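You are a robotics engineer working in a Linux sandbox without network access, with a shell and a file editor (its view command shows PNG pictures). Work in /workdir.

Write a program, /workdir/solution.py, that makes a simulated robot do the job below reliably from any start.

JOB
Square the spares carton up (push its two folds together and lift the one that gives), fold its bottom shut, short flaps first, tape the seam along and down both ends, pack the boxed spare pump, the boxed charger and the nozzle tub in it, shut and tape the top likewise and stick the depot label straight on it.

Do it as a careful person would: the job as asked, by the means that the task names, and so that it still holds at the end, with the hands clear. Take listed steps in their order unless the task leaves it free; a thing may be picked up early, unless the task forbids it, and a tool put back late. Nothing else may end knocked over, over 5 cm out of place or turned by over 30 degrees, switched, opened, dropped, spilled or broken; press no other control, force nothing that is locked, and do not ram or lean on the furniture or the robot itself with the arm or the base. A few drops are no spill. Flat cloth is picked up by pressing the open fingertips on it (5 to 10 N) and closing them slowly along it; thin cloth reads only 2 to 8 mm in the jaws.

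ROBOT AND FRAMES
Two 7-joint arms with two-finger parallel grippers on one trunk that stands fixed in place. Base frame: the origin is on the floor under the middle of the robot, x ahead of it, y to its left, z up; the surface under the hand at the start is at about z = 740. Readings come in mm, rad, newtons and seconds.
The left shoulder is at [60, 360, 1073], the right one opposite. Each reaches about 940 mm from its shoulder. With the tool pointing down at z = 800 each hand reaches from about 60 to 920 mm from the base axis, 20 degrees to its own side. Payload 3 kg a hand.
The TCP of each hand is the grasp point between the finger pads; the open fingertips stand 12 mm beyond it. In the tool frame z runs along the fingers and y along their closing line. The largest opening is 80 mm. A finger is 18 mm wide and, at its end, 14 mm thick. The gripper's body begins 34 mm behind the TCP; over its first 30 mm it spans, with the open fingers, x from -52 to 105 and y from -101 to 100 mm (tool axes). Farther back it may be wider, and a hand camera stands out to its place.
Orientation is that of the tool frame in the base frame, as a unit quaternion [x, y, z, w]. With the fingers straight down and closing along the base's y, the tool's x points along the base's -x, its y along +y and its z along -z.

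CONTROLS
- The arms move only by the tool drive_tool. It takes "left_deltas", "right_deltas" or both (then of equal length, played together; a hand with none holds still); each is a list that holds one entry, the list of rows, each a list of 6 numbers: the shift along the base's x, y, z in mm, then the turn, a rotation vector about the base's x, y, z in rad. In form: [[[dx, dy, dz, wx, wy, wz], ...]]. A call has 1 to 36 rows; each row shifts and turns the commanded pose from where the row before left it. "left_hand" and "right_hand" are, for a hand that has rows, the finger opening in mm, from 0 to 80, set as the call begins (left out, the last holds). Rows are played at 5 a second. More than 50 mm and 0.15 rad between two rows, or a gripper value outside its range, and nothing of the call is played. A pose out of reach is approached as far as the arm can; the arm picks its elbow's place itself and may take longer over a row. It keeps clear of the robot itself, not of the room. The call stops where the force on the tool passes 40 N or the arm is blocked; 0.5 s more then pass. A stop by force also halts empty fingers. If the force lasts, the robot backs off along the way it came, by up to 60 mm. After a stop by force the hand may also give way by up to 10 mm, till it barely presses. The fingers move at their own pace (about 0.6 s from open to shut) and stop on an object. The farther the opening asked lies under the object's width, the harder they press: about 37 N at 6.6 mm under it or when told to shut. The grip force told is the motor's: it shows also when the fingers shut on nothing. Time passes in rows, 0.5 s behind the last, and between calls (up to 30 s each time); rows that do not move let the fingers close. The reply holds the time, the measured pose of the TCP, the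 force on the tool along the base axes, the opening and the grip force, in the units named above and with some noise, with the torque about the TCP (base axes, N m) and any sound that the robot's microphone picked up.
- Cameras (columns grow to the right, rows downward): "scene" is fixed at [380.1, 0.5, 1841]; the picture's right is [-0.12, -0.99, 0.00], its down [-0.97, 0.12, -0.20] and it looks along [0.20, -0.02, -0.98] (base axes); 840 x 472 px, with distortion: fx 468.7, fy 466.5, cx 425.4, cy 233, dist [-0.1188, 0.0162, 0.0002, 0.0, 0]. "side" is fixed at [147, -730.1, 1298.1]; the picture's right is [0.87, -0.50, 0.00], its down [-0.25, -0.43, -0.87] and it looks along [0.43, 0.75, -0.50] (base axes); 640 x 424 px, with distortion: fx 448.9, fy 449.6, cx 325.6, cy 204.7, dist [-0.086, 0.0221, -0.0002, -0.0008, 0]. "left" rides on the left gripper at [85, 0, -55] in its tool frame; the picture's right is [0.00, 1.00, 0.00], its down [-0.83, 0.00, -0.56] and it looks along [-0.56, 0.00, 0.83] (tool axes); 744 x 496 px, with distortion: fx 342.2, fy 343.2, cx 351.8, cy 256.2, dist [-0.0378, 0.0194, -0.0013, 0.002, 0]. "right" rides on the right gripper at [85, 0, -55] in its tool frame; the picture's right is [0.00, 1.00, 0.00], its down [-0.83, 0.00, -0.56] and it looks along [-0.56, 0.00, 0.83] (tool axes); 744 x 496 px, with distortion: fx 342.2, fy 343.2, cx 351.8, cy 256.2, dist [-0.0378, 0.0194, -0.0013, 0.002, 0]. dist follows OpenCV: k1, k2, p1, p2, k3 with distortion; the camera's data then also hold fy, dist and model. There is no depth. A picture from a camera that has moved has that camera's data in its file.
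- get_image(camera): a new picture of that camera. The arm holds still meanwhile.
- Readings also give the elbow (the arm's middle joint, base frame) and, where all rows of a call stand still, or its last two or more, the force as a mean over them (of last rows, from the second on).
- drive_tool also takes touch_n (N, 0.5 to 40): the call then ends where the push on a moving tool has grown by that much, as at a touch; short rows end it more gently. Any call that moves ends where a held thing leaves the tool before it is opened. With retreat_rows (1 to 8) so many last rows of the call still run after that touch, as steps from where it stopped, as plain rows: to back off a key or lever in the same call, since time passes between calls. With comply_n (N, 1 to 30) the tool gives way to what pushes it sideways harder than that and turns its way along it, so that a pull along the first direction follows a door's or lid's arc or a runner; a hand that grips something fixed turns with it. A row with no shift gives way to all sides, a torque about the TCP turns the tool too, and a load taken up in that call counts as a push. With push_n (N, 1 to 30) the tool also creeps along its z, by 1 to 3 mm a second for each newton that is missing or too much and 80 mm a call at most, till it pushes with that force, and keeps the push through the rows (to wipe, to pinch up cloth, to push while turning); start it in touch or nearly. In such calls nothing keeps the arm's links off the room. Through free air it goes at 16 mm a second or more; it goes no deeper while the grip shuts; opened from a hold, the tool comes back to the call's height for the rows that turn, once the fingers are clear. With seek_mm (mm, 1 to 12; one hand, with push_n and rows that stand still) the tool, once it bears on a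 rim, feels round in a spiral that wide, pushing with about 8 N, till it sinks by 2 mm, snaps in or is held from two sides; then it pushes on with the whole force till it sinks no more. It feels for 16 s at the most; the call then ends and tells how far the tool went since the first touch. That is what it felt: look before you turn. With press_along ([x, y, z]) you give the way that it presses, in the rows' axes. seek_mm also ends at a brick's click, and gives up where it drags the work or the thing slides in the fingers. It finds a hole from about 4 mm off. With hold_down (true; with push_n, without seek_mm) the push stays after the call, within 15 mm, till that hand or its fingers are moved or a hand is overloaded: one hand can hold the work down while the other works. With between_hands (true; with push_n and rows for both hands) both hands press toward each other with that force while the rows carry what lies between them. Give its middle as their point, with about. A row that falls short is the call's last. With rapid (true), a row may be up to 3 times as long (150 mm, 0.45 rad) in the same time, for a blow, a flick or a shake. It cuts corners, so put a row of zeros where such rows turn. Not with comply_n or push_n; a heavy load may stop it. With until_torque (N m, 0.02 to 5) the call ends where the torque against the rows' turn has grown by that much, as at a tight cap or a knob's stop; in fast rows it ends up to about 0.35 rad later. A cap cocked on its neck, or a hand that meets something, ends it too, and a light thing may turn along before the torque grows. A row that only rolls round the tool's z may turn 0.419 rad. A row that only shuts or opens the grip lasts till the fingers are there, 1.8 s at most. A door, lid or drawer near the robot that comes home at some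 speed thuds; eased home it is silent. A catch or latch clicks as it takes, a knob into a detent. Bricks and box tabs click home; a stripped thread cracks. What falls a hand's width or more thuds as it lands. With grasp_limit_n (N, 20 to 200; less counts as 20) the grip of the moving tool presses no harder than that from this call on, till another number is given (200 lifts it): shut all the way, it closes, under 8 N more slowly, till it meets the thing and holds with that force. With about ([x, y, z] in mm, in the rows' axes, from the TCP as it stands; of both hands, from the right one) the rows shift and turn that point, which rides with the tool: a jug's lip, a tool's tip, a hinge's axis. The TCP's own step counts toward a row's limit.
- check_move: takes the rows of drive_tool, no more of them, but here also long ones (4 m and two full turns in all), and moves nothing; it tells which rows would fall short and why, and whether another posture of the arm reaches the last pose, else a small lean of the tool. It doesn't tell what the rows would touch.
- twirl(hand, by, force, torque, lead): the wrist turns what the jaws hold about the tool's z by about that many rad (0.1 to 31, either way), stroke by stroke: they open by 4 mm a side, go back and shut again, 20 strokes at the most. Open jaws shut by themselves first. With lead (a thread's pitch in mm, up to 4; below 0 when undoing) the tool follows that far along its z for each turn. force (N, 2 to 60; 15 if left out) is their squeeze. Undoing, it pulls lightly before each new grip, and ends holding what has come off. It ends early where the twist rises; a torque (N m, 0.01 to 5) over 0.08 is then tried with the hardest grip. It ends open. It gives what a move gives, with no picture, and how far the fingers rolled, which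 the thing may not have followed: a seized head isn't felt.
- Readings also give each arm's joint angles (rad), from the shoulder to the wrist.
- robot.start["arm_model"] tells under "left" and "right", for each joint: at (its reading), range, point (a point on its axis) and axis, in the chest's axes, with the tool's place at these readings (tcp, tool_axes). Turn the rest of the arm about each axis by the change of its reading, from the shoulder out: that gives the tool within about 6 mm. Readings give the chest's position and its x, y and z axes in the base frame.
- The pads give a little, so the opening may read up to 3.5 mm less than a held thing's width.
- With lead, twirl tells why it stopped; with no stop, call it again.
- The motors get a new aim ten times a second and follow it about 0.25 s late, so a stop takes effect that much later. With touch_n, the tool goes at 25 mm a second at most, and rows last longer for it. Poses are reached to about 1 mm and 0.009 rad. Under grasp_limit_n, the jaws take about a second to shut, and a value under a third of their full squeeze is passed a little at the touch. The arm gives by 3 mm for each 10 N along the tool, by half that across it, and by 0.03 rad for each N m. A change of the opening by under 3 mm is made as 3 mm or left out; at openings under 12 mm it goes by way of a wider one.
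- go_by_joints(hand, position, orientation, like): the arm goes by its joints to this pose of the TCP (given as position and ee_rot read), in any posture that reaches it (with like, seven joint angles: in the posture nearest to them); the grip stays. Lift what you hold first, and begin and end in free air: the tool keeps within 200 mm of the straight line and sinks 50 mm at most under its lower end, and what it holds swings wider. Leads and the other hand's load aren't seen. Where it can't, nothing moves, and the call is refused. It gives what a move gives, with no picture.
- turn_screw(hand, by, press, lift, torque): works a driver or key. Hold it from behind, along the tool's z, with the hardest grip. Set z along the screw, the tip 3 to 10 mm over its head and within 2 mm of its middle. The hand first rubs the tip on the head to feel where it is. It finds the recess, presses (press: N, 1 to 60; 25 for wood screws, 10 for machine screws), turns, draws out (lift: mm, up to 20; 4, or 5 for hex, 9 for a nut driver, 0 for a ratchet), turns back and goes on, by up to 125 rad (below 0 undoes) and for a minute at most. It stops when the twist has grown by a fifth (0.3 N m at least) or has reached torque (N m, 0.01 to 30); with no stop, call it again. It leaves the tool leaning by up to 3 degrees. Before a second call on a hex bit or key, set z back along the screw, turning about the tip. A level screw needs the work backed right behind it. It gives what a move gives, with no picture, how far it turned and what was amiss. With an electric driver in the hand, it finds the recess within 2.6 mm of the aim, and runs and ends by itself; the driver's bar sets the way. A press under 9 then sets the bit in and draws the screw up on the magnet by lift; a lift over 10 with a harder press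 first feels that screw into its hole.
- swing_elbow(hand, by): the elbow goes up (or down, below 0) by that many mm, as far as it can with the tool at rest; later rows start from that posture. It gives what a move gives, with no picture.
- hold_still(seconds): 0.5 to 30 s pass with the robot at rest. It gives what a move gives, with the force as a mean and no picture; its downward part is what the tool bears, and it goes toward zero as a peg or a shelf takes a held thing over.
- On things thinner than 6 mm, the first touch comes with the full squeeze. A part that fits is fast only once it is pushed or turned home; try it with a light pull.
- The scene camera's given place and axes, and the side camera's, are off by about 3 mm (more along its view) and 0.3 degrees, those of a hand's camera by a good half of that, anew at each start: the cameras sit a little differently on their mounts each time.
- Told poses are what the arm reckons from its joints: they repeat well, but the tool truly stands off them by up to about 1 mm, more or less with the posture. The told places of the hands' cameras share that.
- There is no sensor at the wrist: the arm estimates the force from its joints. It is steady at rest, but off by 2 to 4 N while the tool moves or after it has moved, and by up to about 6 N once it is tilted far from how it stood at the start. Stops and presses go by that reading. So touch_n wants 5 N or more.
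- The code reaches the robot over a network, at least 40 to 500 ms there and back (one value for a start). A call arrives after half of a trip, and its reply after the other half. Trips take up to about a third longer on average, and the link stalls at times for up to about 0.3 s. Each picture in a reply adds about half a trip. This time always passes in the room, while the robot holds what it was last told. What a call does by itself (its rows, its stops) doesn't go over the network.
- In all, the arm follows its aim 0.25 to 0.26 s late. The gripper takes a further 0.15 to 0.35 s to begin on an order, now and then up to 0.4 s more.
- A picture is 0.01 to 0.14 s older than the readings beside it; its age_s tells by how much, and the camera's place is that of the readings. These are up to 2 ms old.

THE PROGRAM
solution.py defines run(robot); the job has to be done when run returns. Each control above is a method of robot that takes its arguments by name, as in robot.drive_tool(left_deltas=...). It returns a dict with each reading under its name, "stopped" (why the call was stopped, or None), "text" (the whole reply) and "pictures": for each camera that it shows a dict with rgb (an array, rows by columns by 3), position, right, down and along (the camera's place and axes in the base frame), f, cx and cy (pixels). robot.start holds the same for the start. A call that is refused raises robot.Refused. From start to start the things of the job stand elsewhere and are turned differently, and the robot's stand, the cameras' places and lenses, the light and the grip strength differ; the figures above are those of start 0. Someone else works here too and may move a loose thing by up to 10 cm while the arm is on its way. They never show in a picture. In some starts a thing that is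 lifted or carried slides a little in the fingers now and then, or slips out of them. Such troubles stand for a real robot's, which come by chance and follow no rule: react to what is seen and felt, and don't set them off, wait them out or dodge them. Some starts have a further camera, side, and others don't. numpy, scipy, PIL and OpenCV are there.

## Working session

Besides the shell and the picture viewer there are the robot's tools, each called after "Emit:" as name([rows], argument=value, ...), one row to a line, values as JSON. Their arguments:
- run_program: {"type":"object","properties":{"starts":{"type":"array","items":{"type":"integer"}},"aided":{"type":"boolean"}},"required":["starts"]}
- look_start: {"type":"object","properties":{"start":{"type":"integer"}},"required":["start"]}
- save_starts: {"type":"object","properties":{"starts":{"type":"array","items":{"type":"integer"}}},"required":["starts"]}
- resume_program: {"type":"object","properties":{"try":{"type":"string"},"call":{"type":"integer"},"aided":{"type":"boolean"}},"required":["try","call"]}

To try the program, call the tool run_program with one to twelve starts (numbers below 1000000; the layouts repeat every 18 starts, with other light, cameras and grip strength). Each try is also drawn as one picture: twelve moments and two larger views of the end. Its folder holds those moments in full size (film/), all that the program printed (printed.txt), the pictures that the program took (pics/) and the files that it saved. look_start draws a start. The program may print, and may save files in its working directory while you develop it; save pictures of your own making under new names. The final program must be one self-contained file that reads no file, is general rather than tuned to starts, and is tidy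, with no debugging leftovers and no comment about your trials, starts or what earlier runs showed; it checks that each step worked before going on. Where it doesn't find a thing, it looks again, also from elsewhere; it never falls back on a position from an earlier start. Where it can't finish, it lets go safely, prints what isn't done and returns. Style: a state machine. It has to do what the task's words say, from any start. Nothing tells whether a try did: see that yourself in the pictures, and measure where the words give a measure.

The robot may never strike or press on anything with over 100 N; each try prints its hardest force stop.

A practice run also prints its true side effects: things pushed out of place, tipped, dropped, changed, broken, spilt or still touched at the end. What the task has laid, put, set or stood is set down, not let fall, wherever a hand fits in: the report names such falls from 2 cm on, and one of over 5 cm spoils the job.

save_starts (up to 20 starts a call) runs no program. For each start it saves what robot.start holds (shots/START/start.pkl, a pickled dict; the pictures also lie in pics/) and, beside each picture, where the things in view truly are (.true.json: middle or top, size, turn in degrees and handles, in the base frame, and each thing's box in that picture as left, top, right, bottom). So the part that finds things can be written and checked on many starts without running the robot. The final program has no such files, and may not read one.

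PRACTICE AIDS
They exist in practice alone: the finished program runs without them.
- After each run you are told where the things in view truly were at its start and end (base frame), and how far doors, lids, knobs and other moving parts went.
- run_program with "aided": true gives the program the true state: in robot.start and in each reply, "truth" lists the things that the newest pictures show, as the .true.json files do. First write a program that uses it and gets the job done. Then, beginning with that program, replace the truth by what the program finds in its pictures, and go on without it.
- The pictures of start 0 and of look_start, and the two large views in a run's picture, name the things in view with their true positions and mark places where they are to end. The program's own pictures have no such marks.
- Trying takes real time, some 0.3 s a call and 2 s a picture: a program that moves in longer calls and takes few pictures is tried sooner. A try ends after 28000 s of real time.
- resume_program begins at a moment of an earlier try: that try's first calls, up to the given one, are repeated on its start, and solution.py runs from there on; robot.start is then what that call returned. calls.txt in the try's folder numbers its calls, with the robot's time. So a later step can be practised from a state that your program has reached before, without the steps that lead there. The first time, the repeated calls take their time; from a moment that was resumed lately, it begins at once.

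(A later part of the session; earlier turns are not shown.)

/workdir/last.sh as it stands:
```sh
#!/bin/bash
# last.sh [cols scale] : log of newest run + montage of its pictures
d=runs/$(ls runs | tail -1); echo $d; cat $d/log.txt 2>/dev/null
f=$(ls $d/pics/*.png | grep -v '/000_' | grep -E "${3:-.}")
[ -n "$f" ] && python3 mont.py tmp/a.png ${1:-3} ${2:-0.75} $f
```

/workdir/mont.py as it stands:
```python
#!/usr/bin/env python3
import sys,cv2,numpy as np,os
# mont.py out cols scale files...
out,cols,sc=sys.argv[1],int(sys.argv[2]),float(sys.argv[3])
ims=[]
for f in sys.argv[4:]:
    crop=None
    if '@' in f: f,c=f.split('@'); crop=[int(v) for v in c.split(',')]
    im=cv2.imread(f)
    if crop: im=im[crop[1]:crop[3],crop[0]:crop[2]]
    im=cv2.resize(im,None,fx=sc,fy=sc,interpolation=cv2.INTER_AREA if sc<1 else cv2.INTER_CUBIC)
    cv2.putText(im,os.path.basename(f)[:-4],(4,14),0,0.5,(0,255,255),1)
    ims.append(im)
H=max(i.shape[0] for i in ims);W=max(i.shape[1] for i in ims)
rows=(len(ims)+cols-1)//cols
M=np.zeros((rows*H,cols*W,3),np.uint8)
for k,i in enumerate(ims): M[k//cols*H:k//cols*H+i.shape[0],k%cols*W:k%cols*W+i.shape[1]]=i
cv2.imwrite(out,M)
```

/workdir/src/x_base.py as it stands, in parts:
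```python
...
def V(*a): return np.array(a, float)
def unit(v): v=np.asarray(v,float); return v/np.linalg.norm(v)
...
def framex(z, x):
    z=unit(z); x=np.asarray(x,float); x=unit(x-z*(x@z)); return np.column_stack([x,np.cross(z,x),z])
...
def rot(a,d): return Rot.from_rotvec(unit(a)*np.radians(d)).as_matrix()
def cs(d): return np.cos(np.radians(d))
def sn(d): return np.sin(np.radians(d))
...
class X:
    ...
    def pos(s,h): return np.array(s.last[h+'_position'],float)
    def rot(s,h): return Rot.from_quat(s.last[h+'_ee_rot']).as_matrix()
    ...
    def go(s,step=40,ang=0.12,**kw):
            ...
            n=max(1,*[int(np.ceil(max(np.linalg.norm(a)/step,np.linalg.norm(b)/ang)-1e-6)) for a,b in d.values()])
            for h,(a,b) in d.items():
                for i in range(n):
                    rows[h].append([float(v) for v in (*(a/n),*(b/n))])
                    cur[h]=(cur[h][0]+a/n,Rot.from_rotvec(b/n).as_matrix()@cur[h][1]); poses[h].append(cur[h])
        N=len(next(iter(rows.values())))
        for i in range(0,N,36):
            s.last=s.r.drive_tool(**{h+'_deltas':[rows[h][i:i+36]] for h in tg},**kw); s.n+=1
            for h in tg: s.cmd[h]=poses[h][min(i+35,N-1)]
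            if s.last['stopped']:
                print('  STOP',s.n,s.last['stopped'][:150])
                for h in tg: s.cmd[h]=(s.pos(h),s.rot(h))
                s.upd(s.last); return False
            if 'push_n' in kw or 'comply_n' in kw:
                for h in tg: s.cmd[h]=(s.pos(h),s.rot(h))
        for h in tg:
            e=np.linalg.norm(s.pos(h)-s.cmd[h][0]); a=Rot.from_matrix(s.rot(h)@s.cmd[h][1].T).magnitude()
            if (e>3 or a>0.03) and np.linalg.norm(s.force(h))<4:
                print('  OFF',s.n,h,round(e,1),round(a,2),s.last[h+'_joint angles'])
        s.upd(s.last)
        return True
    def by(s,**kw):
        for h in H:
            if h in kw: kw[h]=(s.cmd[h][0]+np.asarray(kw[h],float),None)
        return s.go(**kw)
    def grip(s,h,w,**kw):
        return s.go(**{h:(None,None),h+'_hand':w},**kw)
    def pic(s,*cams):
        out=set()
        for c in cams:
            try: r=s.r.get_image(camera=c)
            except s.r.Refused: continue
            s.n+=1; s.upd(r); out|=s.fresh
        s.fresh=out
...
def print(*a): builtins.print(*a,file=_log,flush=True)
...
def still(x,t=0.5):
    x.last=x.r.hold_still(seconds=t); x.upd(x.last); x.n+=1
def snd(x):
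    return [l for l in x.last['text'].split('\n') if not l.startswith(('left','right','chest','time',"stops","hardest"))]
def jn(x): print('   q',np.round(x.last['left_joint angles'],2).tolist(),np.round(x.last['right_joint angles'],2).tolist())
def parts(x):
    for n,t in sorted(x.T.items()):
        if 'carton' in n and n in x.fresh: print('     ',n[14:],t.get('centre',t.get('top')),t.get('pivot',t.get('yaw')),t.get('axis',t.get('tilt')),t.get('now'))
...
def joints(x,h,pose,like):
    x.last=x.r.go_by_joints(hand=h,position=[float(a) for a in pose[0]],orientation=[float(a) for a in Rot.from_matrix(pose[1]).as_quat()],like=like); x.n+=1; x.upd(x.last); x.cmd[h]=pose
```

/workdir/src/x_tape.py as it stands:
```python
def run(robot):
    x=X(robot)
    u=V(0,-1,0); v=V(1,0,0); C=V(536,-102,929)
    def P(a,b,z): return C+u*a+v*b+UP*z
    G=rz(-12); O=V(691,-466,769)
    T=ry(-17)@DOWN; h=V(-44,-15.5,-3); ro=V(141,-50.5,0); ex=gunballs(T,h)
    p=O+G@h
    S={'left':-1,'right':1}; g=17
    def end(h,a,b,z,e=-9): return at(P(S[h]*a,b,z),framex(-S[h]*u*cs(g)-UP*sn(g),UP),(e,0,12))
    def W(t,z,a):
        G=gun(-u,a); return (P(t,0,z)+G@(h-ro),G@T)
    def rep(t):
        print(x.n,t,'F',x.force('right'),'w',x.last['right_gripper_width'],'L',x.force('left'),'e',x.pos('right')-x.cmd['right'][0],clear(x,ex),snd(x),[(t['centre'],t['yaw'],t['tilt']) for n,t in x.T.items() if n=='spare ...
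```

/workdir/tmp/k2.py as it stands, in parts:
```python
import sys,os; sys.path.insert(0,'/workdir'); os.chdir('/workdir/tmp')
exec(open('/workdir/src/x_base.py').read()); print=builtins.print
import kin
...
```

View /workdir/tmp/a.png

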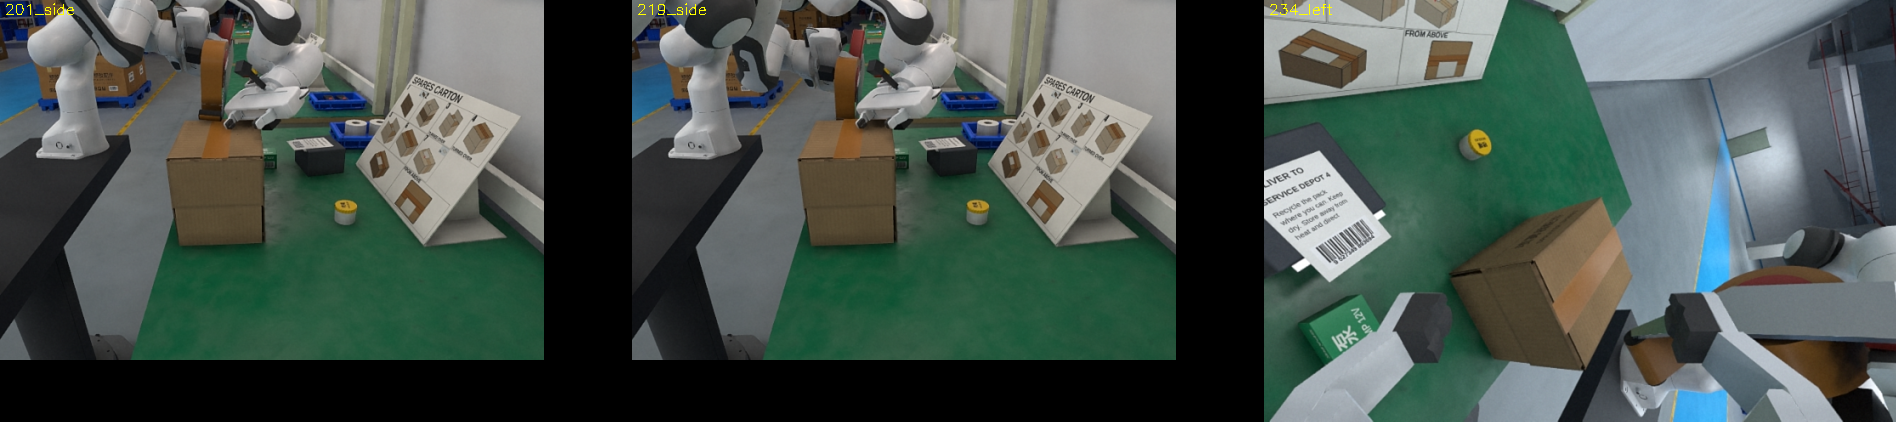

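```bash
cd /workdir && python3 - <<'EOF'
s=open('src/x_base.py').read()
s=s.replace("print('  OFF',s.n,h,round(e,1),round(a,2),s.last[h+'_joint angles'])","print('  OFF',s.n,h,round(e,1),round(a,2),s.last[h+'_joint angles'],snd(s))\n                if e>15: s.cmd[h]=(s.pos(h),s.rot(h))")
open('src/x_base.py','w').write(s)
EOF
cat src/x_base.py src/x_tape.py - > solution.py <<'EOF'
    x.cmd['right']=W(-118,7,130)
    RL=framex(-UP,-u)
    x.go(left=(V(660,330,1200),None),ang=0.06)
    r=robot.check_move(left_deltas=[[[40,0,0,0,0,0]]*6]); print({k:v for k,v in r.items() if not k.startswith(('left','right','chest'))})
    r=robot.check_move(left_deltas=[[[-40,0,0,0,0,0]]*2]); print({k:v for k,v in r.items() if not k.startswith(('left','right','chest'))})
    x.go(left=(V(900,330,1200),None),ang=0.06); print({k:v for k,v in x.last.items() if not k.startswith(('left','right','chest','text','truth'))})
    x.go(left=(V(520,330,1200),None),ang=0.06); rep('away')
    x.go(left=(V(580,330,1200),RL),step=20,ang=0.08); rep('away')
    x.go(right=W(-112,7,115),step=20,ang=0.06); rep('lean'); jn(x)
    x.go(left=(V(600,50,1180),RL),step=20); rep('over1'); jn(x)
    x.go(left=(P(50,20,170),RL),step=20); rep('over2'); jn(x)
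    x.go(left=(P(50,0,30),RL),step=20); rep('over3'); jn(x)
    x.go(left=(P(50,0,2),RL),step=4); rep('press'); jn(x); x.pic('side')
    for a in (0,30,60,90):
        x.go(right=W(-122-11*sn(a),11*cs(a)-2,115),step=3); rep(('edge',a))
    for t,z in ((133,-10),(133,-20),(131,-30),(129,-40),(126,-50),(123,-60)):
        x.go(right=W(-t,z,115),step=5); still(x); rep((t,z))
    x.pic('side'); print(x.T['red tape gun'])
    for a in (125,135,145):
        x.go(right=W(-130,-60,a),ang=0.05); rep(a)
    for t in (145,160,175,190):
        x.go(right=W(-t,-60,135),step=10); rep(t)
    x.go(left=[(P(50,20,170),RL),(V(600,50,1230),RL),(V(580,350,1230),RL)],step=20); rep('back')
    x.go(right=W(-100,100,165),step=20,ang=0.06)
    x.go(left=(V(600,300,1010),framex(unit(V(-0.2,-1,-0.1)),UP)),ang=0.06); x.pic('left')
EOF
```

```text
(no output)
```

Emit:
resume_program(try="030_start16", call=150, aided=true)

```text
start 16: the program ran to its end; ended at 532 s after 42 calls; force stops 0; side effects: sc gun is still touched; picture: runs/035_start16/film.png
truly, at the start (base frame, mm): spares carton middle [610.0, -107.0, 742.0], turned -84.0 degrees; boxed spare pump middle [620.0, 175.0, 763.0], turned -1.0 degrees; spares carton inside top [566.0, -111.0, 828.0], turned -84.0 degrees; boxed charger middle [563.0, 286.0, 759.0], turned -125.0 degrees; nozzle tub middle [803.0, -146.0, 759.0], turned 87.0 degrees; depot label middle [767.0, 147.0, 815.0], turned -79.0 degrees; spares carton front bottom flap middle [517.0, -116.0, 742.0], turned to 0.0 degrees (shut 90.0, open 0.0); spares carton left bottom flap middle [517.0, -81.0, 749.0], turned to 0.0 degrees (shut 90.0, open 0.0); spares carton back bottom flap middle [533.0, -285.0, 752.0], turned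 to 0.0 degrees (shut 90.0, open 0.0); spares carton left wall middle [606.0, -72.0, 749.0], turned to 2.0 degrees (shut 90.0, open 0.0); spares carton back wall middle [627.0, -276.0, 752.0], turned to 178.0 degrees (shut 90.0, open 0.0); spares carton right bottom flap middle [541.0, -319.0, 745.0], turned to -0.0 degrees (shut 90.0, open 0.0); spares carton right wall middle [630.0, -311.0, 745.0], turned to 2.0 degrees (shut 90.0, open 0.0); label feeder middle [793.0, 152.0, 777.0], turned -79.0 degrees; spares carton left top flap middle [696.0, -63.0, 749.0], turned to 0.0 degrees (shut 90.0, open 0.0); spares carton front top flap middle [703.0, -97.0, 742.0], turned to 0.0 degrees (shut 90.0, open 0.0)
truly, at the end (base frame, mm): spares carton middle [449.0, -104.0, 876.0], turned -91.0 degrees; boxed spare pump middle [620.0, 175.0, 763.0], turned -1.0 degrees; spares carton inside top [536.0, -105.0, 921.0], turned -91.0 degrees; boxed charger middle [563.0, 286.0, 759.0], turned -125.0 degrees; nozzle tub middle [803.0, -146.0, 759.0], turned 87.0 degrees; depot label middle [767.0, 147.0, 815.0], turned -79.0 degrees; red tape gun middle [536.0, -18.0, 1176.0], turned -98.0 degrees; spares carton left bottom flap middle [537.0, -27.0, 923.0], turned to 90.0 degrees (shut 90.0, open 0.0); spares carton back bottom flap middle [580.0, -106.0, 927.0], turned to 90.3 degrees (shut 90.0, open 0.0); spares carton front bottom flap middle [492.0, -105.0, 927.0], turned to 90.3 degrees (shut 90.0, open 0.0); spares carton left wall middle [538.0, 17.0, 876.0], turned to 89.9 degrees (shut 90.0, open 0.0); label feeder middle [793.0, 152.0, 777.0], turned -79.0 degrees; spares carton right bottom flap middle [535.0, -184.0, 923.0], turned to 90.0 degrees (shut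 90.0, open 0.0); spares carton left top flap middle [538.0, 16.0, 787.0], turned to 1.3 degrees (shut 90.0, open 0.0); spares carton back wall middle [623.0, -106.0, 876.0], turned to 90.1 degrees (shut 90.0, open 0.0); spares carton right wall middle [535.0, -227.0, 876.0], turned to 89.9 degrees (shut 90.0, open 0.0)
truly, parts that move: spares carton front bottom flap turns from 90 (shut) to 0 (open) degrees: 0 at the start, 0 to 90.3 on the way, 90.3 at the end; spares carton left bottom flap turns from 90 (shut) to 0 (open) degrees: 0 at the start, 0 to 90 on the way, 90 at the end; spares carton back bottom flap turns from 90 (shut) to 0 (open) degrees: 0 at the start, 0 to 90.3 on the way, 90.3 at the end; spares carton left wall turns from 90 (shut) to 0 (open) degrees: 2 at the start, 2 to 89.9 on the way, 89.9 at the end; spares carton back wall turns from 90 (shut) to 0 (open) degrees: 178 at the start, 90.1 to 178 on the way, 90.1 at the end; spares carton right bottom flap turns from 90 (shut) to 0 (open) degrees: -0 at the start, -0 to 90 on the way, 90 at the end; spares carton right wall turns from 90 (shut) to 0 (open) degrees: 2 at the start, 2 to 89.9 on the way, 89.9 at the end; spares carton left top flap turns from 90 (shut) to 0 (open) degrees: 0 at the start, 0 to 1.3 on the way, 1.3 at the end
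```

```bash
cd /workdir && ./last.sh 3 0.85 'left|side' | sed 's/\[(\[4[45].\.0, -10.\.0, 876.0\], -90.0, 90)\].*//'; tail -2 runs/$(ls runs | tail -1)/calls.txt
```

```text
runs/035_start16
{'stopped': None, 'text': 'left hand would fall short: row 2, 3, 4, 5, 6 (row 2: the arm is stretched; short by 23.0 mm and 0.0 rad; no clear posture reaches the last pose from here)', 'truth': [{'name': 'spares carton', 'centre': [450.0, -101.0, 876.0], 'size': [240.0, 101.0, 4.0], 'yaw': -90.0, 'tilt': 90, 'foot_top_z': [826.0, 927.0]}, {'name': 'boxed spare pump', 'centre': [620.0, 175.0, 763.0], 'size': [110.0, 52.0, 46.0], 'yaw': -1.0, 'tilt': 0, 'foot_top_z': [740.0, 786.0]}, {'name': 'spares carton inside', 'top': [536.0, -102.0, 921.0], 'size': [228.0, 158.0], 'yaw': -90.0}, {'name': 'boxed charger', 'centre': [563.0, 286.0, 759.0], 'size': [92.0, 48.0, 38.0], 'yaw': -125.0, 'tilt': 0, 'foot_top_z': [740.0, 778.0]}, {'name': 'nozzle tub', 'centre': [803.0, -146.0, 759.0], 'size': [49.0, 49.0, 38.0], 'yaw': 87.0, 'tilt': 0, 'foot_top_z': [740.0, 778.0]}, {'name': 'depot label', 'centre': [767.0, 147.0, 815.0], 'size': [76.0, 114.0, 0.0], 'yaw': -79.0, 'tilt': 0, 'foot_top_z': [814.0, 816.0]}, {'name': 'red tape gun', 'centre': [537.0, 89.0, 1068.0], 'size': [307.0, 125.0, 58.0], 'yaw': -90.0, 'tilt': 90, 'foot_top_z': [924.0, 1213.0], 'handles': [[537.0, 172.0, 1113.0]]}, {'name': 'spares carton left bottom flap', 'centre': [537.0, -23.0, 923.0], 'handles': [[564.0, -58.0, 923.0]], 'moves': 'turns', 'axis': [1.0, -0.01, 0.0], 'pivot': [537.0, 20.0, 923.0], 'now': 90.0, 'shut_open': [90.0, 0.0]}, {'name': 'spares carton left wall', 'centre': [537.0, 20.0, 876.0], 'moves': 'turns', 'axis': [0.0, 0.0, 1.0], 'pivot': [622.0, 18.0, 876.0], 'now': 89.9, 'shut_open': [90.0, 0.0]},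 {'name': 'spares carton back bottom flap', 'centre': [580.0, -102.0, 927.0], 'handles': [[545.0, -141.0, 927.0]], 'moves': 'turns', 'axis': [-0.01, -1.0, 0.0], 'pivot': [623.0, -102.0, 927.0], 'now': 90.3, 'shut_open': [90.0, 0.0]}, {'name': 'spares carton front bottom flap', 'centre': [493.0, -102.0, 927.0], 'handles': [[528.0, -63.0, 927.0]], 'moves': 'turns', 'axis': [0.01, 1.0, 0.0], 'pivot': [450.0, -101.0, 927.0], 'now': 90.3, 'shut_open': [90.0, 0.0]}, {'name': 'spares carton left top flap', 'centre': [537.0, 19.0, 787.0], 'handles': [[537.0, 18.0, 752.0]], 'moves': 'turns', 'axis': [-1.0, 0.01, 0.0], 'pivot': [537.0, 20.0, 830.0], 'now': 1.3, 'shut_open': [90.0, 0.0]}, {'name': 'spares carton back wall', 'centre': [623.0, -102.0, 876.0], 'moves': 'turns', 'axis': [0.0, 0.0, 1.0], 'pivot': [621.0, -222.0, 876.0], 'now': 90.1, 'shut_open': [90.0, 0.0]}, {'name': 'spares carton right bottom flap', 'centre': [536.0, -181.0, 923.0], 'handles': [[509.0, -146.0, 923.0]], 'moves': 'turns', 'axis': [-1.0, 0.01, 0.0], 'pivot': [536.0, -224.0, 923.0], 'now': 90.0, 'shut_open': [90.0, 0.0]}, {'name': 'spares carton back top flap', 'centre': [622.0, -102.0, 783.0], 'handles': [[621.0, -102.0, 748.0]], 'moves': 'turns', 'axis': [0.01, 1.0, 0.0], 'pivot': [623.0, -102.0, 826.0], 'now': 1.5, 'shut_open': [90.0, 0.0]}, {'name': 'spares carton front top flap', 'centre': [450.0, -101.0, 783.0], 'handles': [[451.0, -101.0, 748.0]], 'moves': 'turns', 'axis': [-0.01, -1.0, 0.0], 'pivot': [450.0, -101.0, 826.0], 'now': 1.1, 'shut_open': [90.0, 0.0]}], 'pictures': {}}
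{'stopped': None, 'text': 'every row is in reach', 'every row is in reach': '', 'truth': [{'name': 'spares carton', 'centre': [450.0, -101.0, 876.0], 'size': [240.0, 101.0, 4.0], 'yaw': -90.0, 'tilt': 90, 'foot_top_z': [826.0, 927.0]}, {'name': 'boxed spare pump', 'centre': [620.0, 175.0, 763.0], 'size': [110.0, 52.0, 46.0], 'yaw': -1.0, 'tilt': 0, 'foot_top_z': [740.0, 786.0]}, {'name': 'spares carton inside', 'top': [536.0, -102.0, 921.0], 'size': [228.0, 158.0], 'yaw': -90.0}, {'name': 'boxed charger', 'centre': [563.0, 286.0, 759.0], 'size': [92.0, 48.0, 38.0], 'yaw': -125.0, 'tilt': 0, 'foot_top_z': [740.0, 778.0]}, {'name': 'nozzle tub', 'centre': [803.0, -146.0, 759.0], 'size': [49.0, 49.0, 38.0], 'yaw': 87.0, 'tilt': 0, 'foot_top_z': [740.0, 778.0]}, {'name': 'depot label', 'centre': [767.0, 147.0, 815.0], 'size': [76.0, 114.0, 0.0], 'yaw': -79.0, 'tilt': 0, 'foot_top_z': [814.0, 816.0]}, {'name': 'red tape gun', 'centre': [537.0, 89.0, 1068.0], 'size': [307.0, 125.0, 58.0], 'yaw': -90.0, 'tilt': 90, 'foot_top_z': [924.0, 1213.0], 'handles': [[537.0, 172.0, 1113.0]]}, {'name': 'spares carton left bottom flap', 'centre': [537.0, -23.0, 923.0], 'handles': [[564.0, -58.0, 923.0]], 'moves': 'turns', 'axis': [1.0, -0.01, 0.0], 'pivot': [537.0, 20.0, 923.0], 'now': 90.0, 'shut_open': [90.0, 0.0]}, {'name': 'spares carton left wall', 'centre': [537.0, 20.0, 876.0], 'moves': 'turns', 'axis': [0.0, 0.0, 1.0], 'pivot': [622.0, 18.0, 876.0], 'now': 89.9, 'shut_open': [90.0, 0.0]}, {'name': 'spares carton back bottom flap', 'centre': [580.0, -102.0, 927.0], 'handles': [[545.0, -141.0, 927.0]], 'moves': 'turns', 'axis': [-0.01, -1.0, 0.0], 'pivot': [623.0, -102.0, 927.0], 'now': 90.3, 'shut_open': [90.0, 0.0]}, {'name': 'spares carton front bottom flap', 'centre': [493.0, -102.0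, 927.0], 'handles': [[528.0, -63.0, 927.0]], 'moves': 'turns', 'axis': [0.01, 1.0, 0.0], 'pivot': [450.0, -101.0, 927.0], 'now': 90.3, 'shut_open': [90.0, 0.0]}, {'name': 'spares carton left top flap', 'centre': [537.0, 19.0, 787.0], 'handles': [[537.0, 18.0, 752.0]], 'moves': 'turns', 'axis': [-1.0, 0.01, 0.0], 'pivot': [537.0, 20.0, 830.0], 'now': 1.3, 'shut_open': [90.0, 0.0]}, {'name': 'spares carton back wall', 'centre': [623.0, -102.0, 876.0], 'moves': 'turns', 'axis': [0.0, 0.0, 1.0], 'pivot': [621.0, -222.0, 876.0], 'now': 90.1, 'shut_open': [90.0, 0.0]}, {'name': 'spares carton right bottom flap', 'centre': [536.0, -181.0, 923.0], 'handles': [[509.0, -146.0, 923.0]], 'moves': 'turns', 'axis': [-1.0, 0.01, 0.0], 'pivot': [536.0, -224.0, 923.0], 'now': 90.0, 'shut_open': [90.0, 0.0]}, {'name': 'spares carton back top flap', 'centre': [622.0, -102.0, 783.0], 'handles': [[621.0, -102.0, 748.0]], 'moves': 'turns', 'axis': [0.01, 1.0, 0.0], 'pivot': [623.0, -102.0, 826.0], 'now': 1.5, 'shut_open': [90.0, 0.0]}, {'name': 'spares carton front top flap', 'centre': [450.0, -101.0, 783.0], 'handles': [[451.0, -101.0, 748.0]], 'moves': 'turns', 'axis': [-0.01, -1.0, 0.0], 'pivot': [450.0, -101.0, 826.0], 'now': 1.1, 'shut_open': [90.0, 0.0]}], 'pictures': {}}
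  OFF 2 left 183.0 0.0 [-0.328, 1.077, 0.267, 0.405, 1.026, 2.258, 1.452] []
{'stopped': None, 'time': 444.3, 'stops so far': '1, the hardest at 46 N', 'pictures': {}}
3 away F [-2.   0.6 -1.2] w 22.1 L [ 2.9  0.8 -1.5] e [0.  0.6 0.4] 89 finger-handle [] 
4 away F [-3.4  0.3 -3.5] w 22.1 L [ 0.   0.5 -1.6] e [-0.1  0.6  0.5] 99 finger-cam [] 
5 lean F [-2.4  0.  -1.8] w 22.0 L [-0.2  0.2 -1.4] e [-0.1 -0.1  0.6] 103 finger-cam [] 
   q [-0.38, -0.14, 0.41, 1.89, 0.05, 1.38, -1.56] [0.76, 0.55, 0.4, 1.74, -1.75, 1.47, -2.07]
6 over1 F [-1.9  0.4 -2. ] w 22.0 L [ 0.3 -0.7  0.2] e [-0.2  0.   0.2] 76 finger-roll [] 
   q [-0.09, 0.25, 0.71, 1.53, -0.17, 1.43, -0.95] [0.76, 0.55, 0.39, 1.74, -1.75, 1.48, -2.06]
7 over2 F [-2.6  0.8 -2.2] w 22.0 L [0.7 0.2 0.7] e [-0.3  0.1  0.1] 77 elbow-fore [] 
   q [0.35, 0.63, 0.68, 1.23, -0.39, 1.42, -0.58] [0.76, 0.55, 0.39, 1.74, -1.76, 1.48, -2.07]
8 over3 F [-3.6  1.6 -2.1] w 22.0 L [-0.8 -0.1  0.7] e [-0.2  0.   0.3] 65 cam-roll [] 
   q [0.31, 0.68, 0.66, 1.53, -0.46, 1.09, -0.5] [0.76, 0.55, 0.39, 1.74, -1.76, 1.48, -2.06]
9 press F [-3.3  1.6 -2.6] w 22.0 L [-1.2  4.4 18.4] e [-0.3  0.2  0.3] 55 fore-roll [] 
   q [0.31, 0.7, 0.65, 1.54, -0.47, 1.06, -0.5] [0.76, 0.55, 0.39, 1.74, -1.76, 1.47, -2.06]
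11 ('edge', 0) F [-2.4 -1.5 -7.7] w 22.0 L [-1.1  4.3 18.5] e [-0.8  0.8  0.1] 57 elbow-fore [] 
12 ('edge', 30) F [-3.6 -1.1 -7.1] w 22.0 L [-1.2  4.3 18.6] e [-0.9  0.9 -0.8] 55 elbow-fore [] 
13 ('edge', 60) F [-3.7 -0.1 -6. ] w 22.0 L [-0.8  4.5 18.3] e [-0.2  0.4 -0.3] 56 elbow-fore [] 
14 ('edge', 90) F [-3.7  3.   0.3] w 22.0 L [-0.6  4.2 18.2] e [-0.7  2.   2. ] 57 elbow-fore [] 
16 (133, -10) F [-3.   7.5  3.4] w 22.5 L [-0.6  3.4 18. ] e [-1.9  3.9  4.2] 61 elbow-fore [] 
18 (133, -20) F [-3.7 13.4  9. ] w 23.7 L [-0.5  2.9 17.8] e [-2.6  6.7  6.6] 66 elbow-fore [] 
20 (131, -30) F [-4.2 19.5  9.3] w 24.7 L [-0.8  2.3 17.6] e [-4.2  9.2  7.1] 73 elbow-fore [] 
22 (129, -40) F [-4.7 18.1  7.8] w 26.0 L [-0.4  1.5 17.4] e [-4.3  9.3  6.7] 81 elbow-fore [] 
24 (126, -50) F [-3.7 23.6  9.8] w 26.9 L [ 0.4 -6.3 14.7] e [-5.3 10.7  8.9] 81 elbow-fore [] [([448.0, -105.0, 876.0], -91.0, 90)] [90.2, 90.3]
  OFF 25 right 2.8 0.04 [0.846, 0.682, 0.314, 1.686, -1.773, 1.485, -2.012] []
26 (123, -60) F [-1.1  0.4  2.5] w 29.5 L [-0.4 -4.8 15.5] e [-0.2 -0.2  3. ] 80 cam-roll [] [([449.0, -105.0, 876.0], -91.0, 90)] [90.3, 90.3]
{'name': 'red tape gun', 'centre': [538.0, 138.0, 999.0], 'size': [307.0, 125.0, 58.0], 'yaw': -93.0, 'tilt': 86, 'foot_top_z': [927.0, 1071.0], 'handles': [[541.0, 232.0, 986.0]]}
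28 125 F [-1.6  2.5  2.8] w 30.2 L [-0.4 -4.5 15.7] e [0.4 0.1 4. ] 67 cam-roll ['heard: rip'] [([449.0, -105.0, 876.0], -91.0, 90)] [90.3, 90.3]
29 135 F [-5.2  1.9  5. ] w 31.3 L [ 0.  -3.8 15.8] e [ 0.2 -0.4  4.5] 47 cam-roll [] [([449.0, -105.0, 876.0], -91.0, 90)] [90.3, 90.3]
30 145 F [-4.8  0.5  8.6] w 34.1 L [-0.2 -4.6 15.4] e [-0.8 -0.1  4.8] 22 cam-roll ['heard: rip, rip'] [([449.0, -105.0, 876.0], -91.0, 90)] [90.3, 90.3]
31 145 F [-4.  -1.1 -1. ] w 33.5 L [-0.8 -4.6 15.9] e [-0.3 -0.5  1. ] 61 cam-roll ['heard: rip'] [([449.0, -105.0, 876.0], -91.0, 90)] [90.3, 90.3]
32 160 F [-3.7 -1.5 -0.9] w 33.4 L [-0.4 -4.5 15.6] e [-0.9 -0.6  1.6] 71 elbow-fore [] [([449.0, -105.0, 876.0], -91.0, 90)] [90.3, 90.3]
33 175 F [-3.1  2.5 -1.1] w 33.1 L [-0.4 -4.9 15.5] e [-1.8  1.1  1.3] 65 elbow-fore [] [([449.0, -105.0, 876.0], -91.0, 90)] [90.3, 90.3]
34 190 F [-3.8 -2.1 -6.8] w 24.1 L [-0.2 -4.9 15.7] e [-0.4 -0.5 -0.6] 60 elbow-fore ['heard: snap'] [([449.0, -105.0, 876.0], -91.0, 90)] [90.3, 90.3]
36 back F [-3.7 -1.9 -6.2] w 24.1 L [-0.3 -1.  -0.6] e [-0.1 -0.7  0.2] 127 finger-cam [] [([449.0, -104.0, 876.0], -91.0, 90)] [90.3, 90.3]
191 531.1 s drive_tool
192 531.5 s get_image
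```

View /workdir/tmp/a.png

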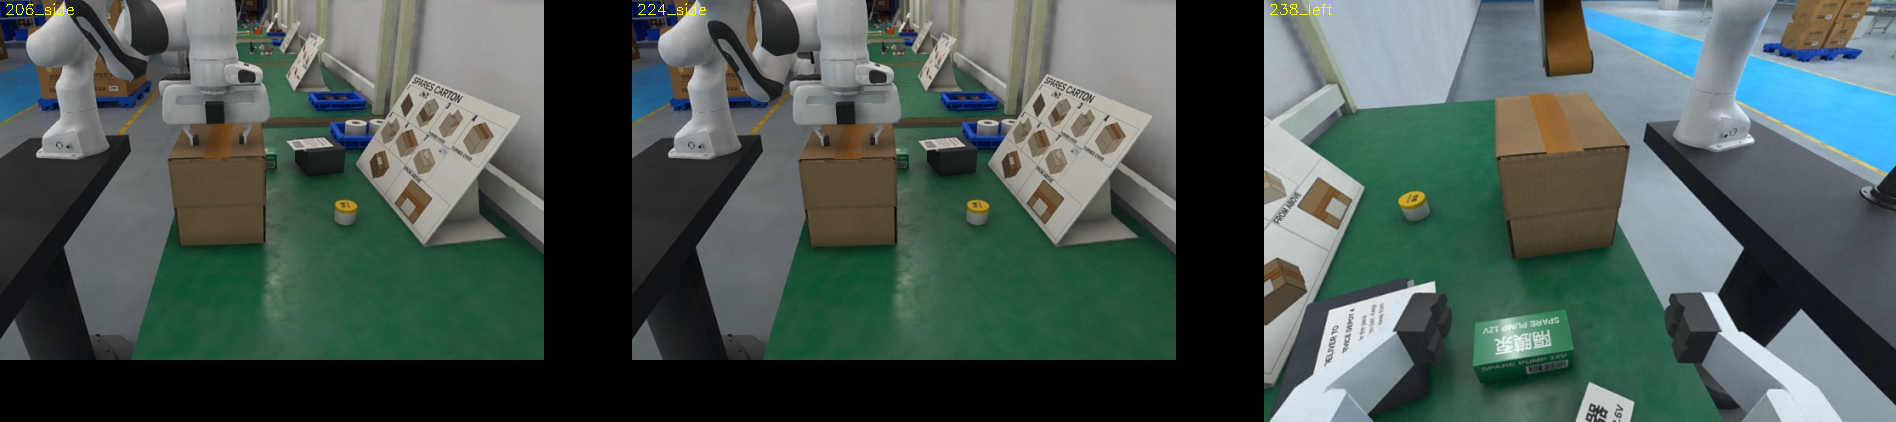

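```bash
cd /workdir && sed -n '159,163p' runs/035_start16/calls.txt; cat src/x_base.py src/x_tape.py - > solution.py <<'EOF'
    RL=framex(-UP,-u)
    x.cmd['right']=W(-112,7,115); x.cmd['left']=(P(50,0,2),RL)
    x.go(left=(P(50,0,-2),RL))
    x.go(right=W(-128,8,115),step=4); rep('edge')
    x.go(right=[W(-142,8,115),W(-144,-8,115)],step=6); rep('round')
    x.go(right=W(-125,-8,115),step=2,touch_n=6); still(x); rep('touch')
    t=-(x.pos('right')-W(0,-8,115)[0])@u; print(t)
    for z in (-20,-35,-50,-60):
        x.go(right=W(-t,z,115),step=5); still(x); rep((t,z))
    print(x.T['red tape gun'])
    for a in (125,135,140):
        x.go(right=W(-t,-60,a),ang=0.05); rep(a)
    for t in (150,165,180,195):
        x.go(right=W(-t,-60,130),step=10); rep(t)
    x.go(left=[(P(50,20,170),RL),(V(600,50,1230),RL),(V(580,350,1230),RL)],step=20); rep('back')
    x.go(right=[W(-195,40,130),W(-100,100,165)],step=20,ang=0.06)
    x.go(left=(V(600,250,1010),framex(unit(V(-0.2,-1,-0.1)),UP)),ang=0.06); x.pic('left')
EOF
```

```text
159 463.8 s drive_tool
160 466.3 s drive_tool
161 468.7 s drive_tool
162 469.1 s get_image
163 471.1 s drive_tool
```

Emit:
resume_program(try="035_start16", call=162, aided=true)

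```text
start 16: the program ran to its end; ended at 528 s after 26 calls; force stops 0; side effects: sc gun is still touched; picture: runs/036_start16/film.png
truly, at the start (base frame, mm): spares carton middle [610.0, -107.0, 742.0], turned -84.0 degrees; boxed spare pump middle [620.0, 175.0, 763.0], turned -1.0 degrees; spares carton inside top [566.0, -111.0, 828.0], turned -84.0 degrees; boxed charger middle [563.0, 286.0, 759.0], turned -125.0 degrees; nozzle tub middle [803.0, -146.0, 759.0], turned 87.0 degrees; depot label middle [767.0, 147.0, 815.0], turned -79.0 degrees; spares carton front bottom flap middle [517.0, -116.0, 742.0], turned to 0.0 degrees (shut 90.0, open 0.0); spares carton left bottom flap middle [517.0, -81.0, 749.0], turned to 0.0 degrees (shut 90.0, open 0.0); spares carton back bottom flap middle [533.0, -285.0, 752.0], turned to 0.0 degrees (shut 90.0, open 0.0); spares carton left wall middle [606.0, -72.0, 749.0], turned to 2.0 degrees (shut 90.0, open 0.0); spares carton back wall middle [627.0, -276.0, 752.0], turned to 178.0 degrees (shut 90.0, open 0.0); spares carton right bottom flap middle [541.0, -319.0, 745.0], turned to -0.0 degrees (shut 90.0, open 0.0); spares carton right wall middle [630.0, -311.0, 745.0], turned to 2.0 degrees (shut 90.0, open 0.0); label feeder middle [793.0, 152.0, 777.0], turned -79.0 degrees; spares carton left top flap middle [696.0, -63.0, 749.0], turned to 0.0 degrees (shut 90.0, open 0.0); spares carton front top flap middle [703.0, -97.0, 742.0], turned to 0.0 degrees (shut 90.0, open 0.0)
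truly, at the end (base frame, mm): spares carton middle [451.0, -107.0, 876.0], turned -90.0 degrees; boxed spare pump middle [620.0, 175.0, 763.0], turned -1.0 degrees; spares carton inside top [537.0, -107.0, 921.0], turned -90.0 degrees; boxed charger middle [563.0, 286.0, 759.0], turned -125.0 degrees; nozzle tub middle [803.0, -146.0, 759.0], turned 87.0 degrees; depot label middle [767.0, 147.0, 815.0], turned -79.0 degrees; red tape gun middle [537.0, -18.0, 1177.0], turned -93.0 degrees; spares carton left wall middle [538.0, 15.0, 876.0], turned to 89.9 degrees (shut 90.0, open 0.0); spares carton left bottom flap middle [538.0, -29.0, 923.0], turned to 89.9 degrees (shut 90.0, open 0.0); spares carton back bottom flap middle [581.0, -107.0, 927.0], turned to 90.2 degrees (shut 90.0, open 0.0); spares carton front bottom flap middle [494.0, -107.0, 927.0], turned to 90.2 degrees (shut 90.0, open 0.0); label feeder middle [793.0, 152.0, 777.0], turned -79.0 degrees; spares carton left top flap middle [538.0, 14.0, 787.0], turned to 1.3 degrees (shut 90.0, open 0.0); spares carton right bottom flap middle [537.0, -186.0, 923.0], turned to 89.9 degrees (shut 90.0, open 0.0); spares carton back wall middle [624.0, -108.0, 876.0], turned to 90.1 degrees (shut 90.0, open 0.0); spares carton right wall middle [537.0, -229.0, 876.0], turned to 89.9 degrees (shut 90.0, open 0.0)
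truly, parts that move: spares carton front bottom flap turns from 90 (shut) to 0 (open) degrees: 0 at the start, 0 to 90.3 on the way, 90.2 at the end; spares carton left bottom flap turns from 90 (shut) to 0 (open) degrees: 0 at the start, 0 to 90 on the way, 89.9 at the end; spares carton back bottom flap turns from 90 (shut) to 0 (open) degrees: 0 at the start, 0 to 90.3 on the way, 90.2 at the end; spares carton left wall turns from 90 (shut) to 0 (open) degrees: 2 at the start, 2 to 89.9 on the way, 89.9 at the end; spares carton back wall turns from 90 (shut) to 0 (open) degrees: 178 at the start, 90.1 to 178 on the way, 90.1 at the end; spares carton right bottom flap turns from 90 (shut) to 0 (open) degrees: -0 at the start, -0 to 90 on the way, 89.9 at the end; spares carton right wall turns from 90 (shut) to 0 (open) degrees: 2 at the start, 2 to 89.9 on the way, 89.9 at the end; spares carton left top flap turns from 90 (shut) to 0 (open) degrees: 0 at the start, 0 to 1.3 on the way, 1.3 at the end
```

```bash
cd /workdir && ./last.sh 3 0.85 'left' | sed 's/\[(\[4[45].\.0, -10[12]\.0, 876.0\], -90.0, 90)\].*//'; tail -2 runs/$(ls runs | tail -1)/calls.txt
```

```text
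runs/036_start16
2 edge F [-4.6 -0.5 -5.9] w 22.0 L [-1.4  6.4 25.7] e [-0.5  1.2 -1. ] 54 elbow-fore [] 
3 round F [-2.9 -1.  -2.3] w 22.0 L [-1.4  6.  25.8] e [-0.6  0.9 -0.5] 58 elbow-fore [] 
  STOP 4 stopped in row 8 (right hand): the force on the tool changed by as much as was asked; the commanded pose now lies on the row's line, as far along as t
5 touch F [-2.7  0.3 -5.3] w 22.4 L [ 0.1 -0.2  0.7] e [ 0.   0.3 -0.4] 63 elbow-fore [] 
134.8246985591442
7 (np.float64(134.8246985591442), -20) F [-4.8 -0.5 -6.1] w 22.0 L [-0.6 -1.2  0.5] e [ 0.2 -0.2 -0.1] 72 elbow-fore [] [([451.0, -106.0, 876.0], -90.0, 90)] [90.2, 90.2]
9 (np.float64(134.8246985591442), -35) F [-2.7 -0.4 -6.5] w 22.0 L [-0.5 -0.9  0.5] e [ 0.3 -0.3 -0.1] 83 elbow-fore [] [([451.0, -106.0, 876.0], -90.0, 90)] [90.2, 90.2]
11 (np.float64(134.8246985591442), -50) F [-3.1 -1.8 -5.7] w 22.0 L [ 0.4 -0.3  0.3] e [0.1 0.1 0.1] 80 elbow-fore [] [([451.0, -106.0, 876.0], -90.0, 90)] [90.2, 90.2]
13 (np.float64(134.8246985591442), -60) F [-3.2  0.1 -4.6] w 22.0 L [ 0.4 -0.4  0.4] e [ 0.1 -0.6 -0.1] 81 elbow-fore [] [([451.0, -106.0, 876.0], -90.0, 90)] [90.2, 90.2]
{'name': 'red tape gun', 'centre': [537.0, 136.0, 976.0], 'size': [307.0, 125.0, 58.0], 'yaw': -91.0, 'tilt': 90, 'foot_top_z': [855.0, 1098.0], 'handles': [[538.0, 228.0, 1000.0]]}
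14 125 F [-3.6  1.8 -6.6] w 22.0 L [ 0.1 -0.6  0.3] e [ 0.2  0.2 -0.3] 71 cam-roll [] [([451.0, -106.0, 876.0], -90.0, 90)] [90.2, 90.2]
15 135 F [-2.2 -1.4 -7.5] w 22.1 L [ 0.  -0.6  0.7] e [-0.2  0.  -0.6] 49 cam-roll [] [([451.0, -106.0, 876.0], -90.0, 90)] [90.2, 90.2]
16 140 F [-2.8  1.7 -6.2] w 22.1 L [0.4 0.  0.8] e [ 0.4  0.6 -0.8] 39 cam-roll ['heard: snap'] [([451.0, -106.0, 876.0], -90.0, 90)] [90.2, 90.2]
17 150 F [-4.6 -1.5 -6.8] w 22.1 L [ 0.5 -0.9  0.1] e [ 0.1 -0.8 -0.9] 75 cam-roll [] [([451.0, -107.0, 876.0], -90.0, 90)] [90.2, 90.2]
18 165 F [-4.7 -1.3 -6.5] w 22.1 L [ 0.5 -0.9  0.2] e [-0.4 -0.4 -0.2] 72 elbow-fore [] [([451.0, -107.0, 876.0], -90.0, 90)] [90.2, 90.2]
19 180 F [-4.2 -2.8 -7.9] w 22.1 L [ 0.5 -0.9  0.3] e [ 0.  -0.4 -0.1] 65 elbow-fore [] [([451.0, -107.0, 876.0], -90.0, 90)] [90.2, 90.2]
20 195 F [-3.6 -0.7 -7.2] w 22.1 L [ 0.4 -1.1  0.3] e [-0.2 -0.5 -0.7] 59 elbow-fore [] [([451.0, -107.0, 876.0], -90.0, 90)] [90.2, 90.2]
  OFF 22 left 13.9 0.01 [-0.347, -0.133, 0.339, 1.768, 0.045, 1.496, -1.592] []
22 back F [-3. -1. -7.] w 22.1 L [ 0.3 -0.5 -0.8] e [ 0.2 -0.2 -0.2] 144 finger-cam [] [([451.0, -107.0, 876.0], -90.0, 90)] [90.2, 90.2]
  OFF 25 left 13.6 0.01 [-0.372, 0.429, 0.211, 1.951, 1.168, 1.698, 0.738] []
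187 526.8 s drive_tool
188 527.2 s get_image
```

View /workdir/tmp/a.png

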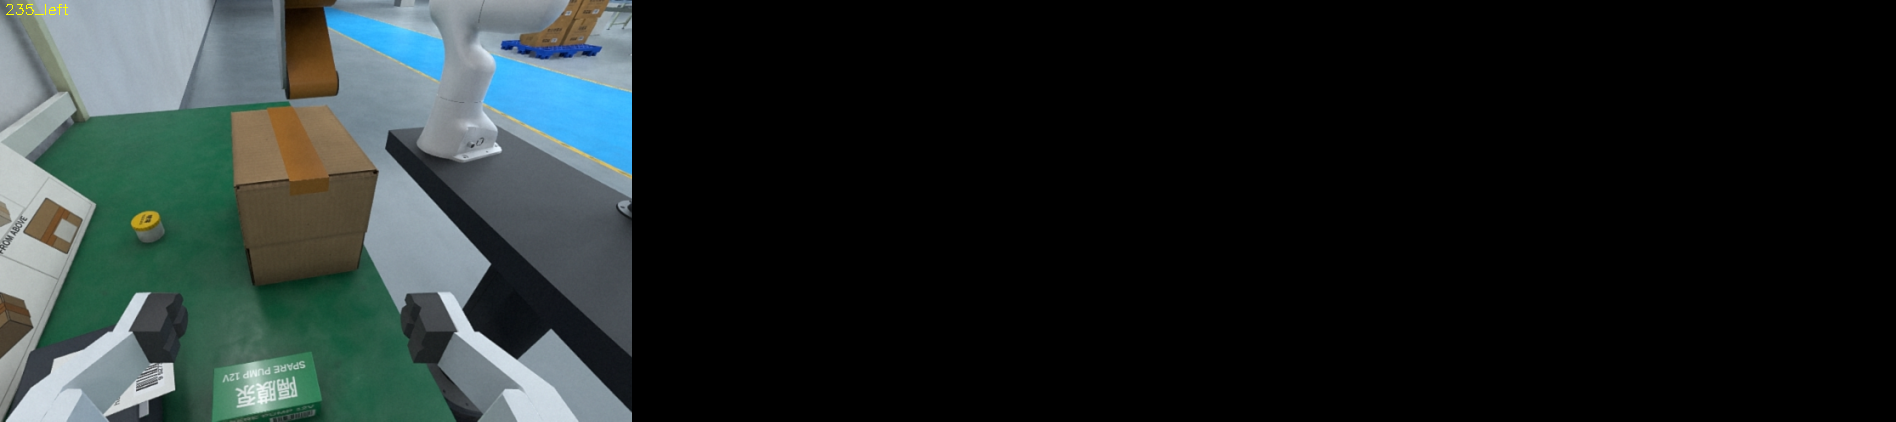

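```bash
cd /workdir && python3 - <<'EOF'
s=open('src/x_base.py').read()
s=s.replace("[:150])\n                for h in tg: s.cmd","[:260])\n                for h in H: s.cmd")
open('src/x_base.py','w').write(s)
EOF
cat src/x_base.py src/x_tape.py - > solution.py <<'EOF'
    RL=framex(-UP,-u)
    x.cmd['right']=W(-112,7,115); x.cmd['left']=(P(50,0,2),RL)
    x.go(left=(P(50,0,-2),RL))
    x.go(right=W(-128,8,115),step=4); rep('edge')
    x.go(right=[W(-142,8,115),W(-144,-8,115)],step=6); rep('round')
    x.go(right=W(-125,-8,115),step=2,touch_n=6); still(x); rep('touch')
    t=-(x.pos('right')-W(0,-8,115)[0])@u; print(t)
    x.go(left=(P(50,0,-2),RL)); rep('press'); t=round(float(t)-1,1)
    for z in (-20,-35,-50,-60):
        x.go(right=W(-t,z,115),step=5); still(x); rep((t,z))
    print(x.T['red tape gun'])
    for a in (125,135,140):
        x.go(right=W(-t-1,-60,a),ang=0.05); rep(a)
    x.go(right=W(-195,-60,125),step=10); rep(t)
    x.go(left=[(P(50,20,170),RL),(V(600,50,1230),RL),(V(580,350,1230),RL)],step=20); rep('back')
    x.go(right=[W(-195,40,130),W(-100,100,165)],step=20,ang=0.06)
    x.go(left=(V(600,250,1010),framex(unit(V(-0.2,-1,-0.1)),UP)),ang=0.06); x.pic('left')
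    x.go(right=W(180,100,160),step=20,ang=0.06)
    joints(x,'right',(p+UP*300,G@T),[0,0.17,-0.19,2.25,0.06,0.43,0]); jn(x)
    x.go(right=(p+UP*30,G@T),step=25); x.go(right=(p,G@T),step=6); x.grip('right',50); x.by(right=UP*200); x.pic('side','scene'); print(x.T['red tape gun']); parts(x)
EOF
```

```text
(no output)
```

Emit:
resume_program(try="035_start16", call=162, aided=true)

```text
start 16: the program ran to its end; ended at 547 s after 32 calls; force stops 0; side effects: none; picture: runs/037_start16/film.png
truly, at the start (base frame, mm): spares carton middle [610.0, -107.0, 742.0], turned -84.0 degrees; boxed spare pump middle [620.0, 175.0, 763.0], turned -1.0 degrees; spares carton inside top [566.0, -111.0, 828.0], turned -84.0 degrees; boxed charger middle [563.0, 286.0, 759.0], turned -125.0 degrees; nozzle tub middle [803.0, -146.0, 759.0], turned 87.0 degrees; depot label middle [767.0, 147.0, 815.0], turned -79.0 degrees; spares carton front bottom flap middle [517.0, -116.0, 742.0], turned to 0.0 degrees (shut 90.0, open 0.0); spares carton left bottom flap middle [517.0, -81.0, 749.0], turned to 0.0 degrees (shut 90.0, open 0.0); spares carton back bottom flap middle [533.0, -285.0, 752.0], turned to 0.0 degrees (shut 90.0, open 0.0); spares carton left wall middle [606.0, -72.0, 749.0], turned to 2.0 degrees (shut 90.0, open 0.0); spares carton back wall middle [627.0, -276.0, 752.0], turned to 178.0 degrees (shut 90.0, open 0.0); spares carton right bottom flap middle [541.0, -319.0, 745.0], turned to -0.0 degrees (shut 90.0, open 0.0); spares carton right wall middle [630.0, -311.0, 745.0], turned to 2.0 degrees (shut 90.0, open 0.0); label feeder middle [793.0, 152.0, 777.0], turned -79.0 degrees; spares carton left top flap middle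 [696.0, -63.0, 749.0], turned to 0.0 degrees (shut 90.0, open 0.0); spares carton front top flap middle [703.0, -97.0, 742.0], turned to 0.0 degrees (shut 90.0, open 0.0)
truly, at the end (base frame, mm): spares carton middle [451.0, -102.0, 876.0], turned -90.0 degrees; boxed spare pump middle [620.0, 175.0, 763.0], turned -1.0 degrees; spares carton inside top [538.0, -103.0, 921.0], turned -90.0 degrees; boxed charger middle [563.0, 286.0, 759.0], turned -125.0 degrees; nozzle tub middle [803.0, -146.0, 759.0], turned 87.0 degrees; depot label middle [767.0, 147.0, 815.0], turned -79.0 degrees; red tape gun middle [693.0, -465.0, 769.0], turned -12.0 degrees; spares carton left wall middle [539.0, 19.0, 876.0], turned to 89.9 degrees (shut 90.0, open 0.0); spares carton right wall middle [537.0, -225.0, 876.0], turned to 89.9 degrees (shut 90.0, open 0.0); spares carton left bottom flap middle [538.0, -24.0, 923.0], turned to 90.0 degrees (shut 90.0, open 0.0); spares carton right bottom flap middle [537.0, -182.0, 923.0], turned to 90.0 degrees (shut 90.0, open 0.0); label feeder middle [793.0, 152.0, 777.0], turned -79.0 degrees; spares carton right top flap middle [537.0, -225.0, 787.0], turned to -0.0 degrees (shut 90.0, open 0.0); spares carton left top flap middle [539.0, 18.0, 787.0], turned to 1.3 degrees (shut 90.0, open 0.0); spares carton back bottom flap middle [582.0, -103.0, 927.0], turned to 90.3 degrees (shut 90.0, open 0.0); spares carton front bottom flap middle [494.0, -103.0, 927.0], turned to 90.3 degrees (shut 90.0, open 0.0)
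truly, parts that move: spares carton front bottom flap turns from 90 (shut) to 0 (open) degrees: 0 at the start, 0 to 90.3 on the way, 90.3 at the end; spares carton left bottom flap turns from 90 (shut) to 0 (open) degrees: 0 at the start, 0 to 90 on the way, 90 at the end; spares carton back bottom flap turns from 90 (shut) to 0 (open) degrees: 0 at the start, 0 to 90.3 on the way, 90.3 at the end; spares carton left wall turns from 90 (shut) to 0 (open) degrees: 2 at the start, 2 to 89.9 on the way, 89.9 at the end; spares carton back wall turns from 90 (shut) to 0 (open) degrees: 178 at the start, 90.1 to 178 on the way, 90.1 at the end; spares carton right bottom flap turns from 90 (shut) to 0 (open) degrees: -0 at the start, -0 to 90 on the way, 90 at the end; spares carton right wall turns from 90 (shut) to 0 (open) degrees: 2 at the start, 2 to 89.9 on the way, 89.9 at the end; spares carton left top flap turns from 90 (shut) to 0 (open) degrees: 0 at the start, 0 to 1.3 on the way, 1.3 at the end
```

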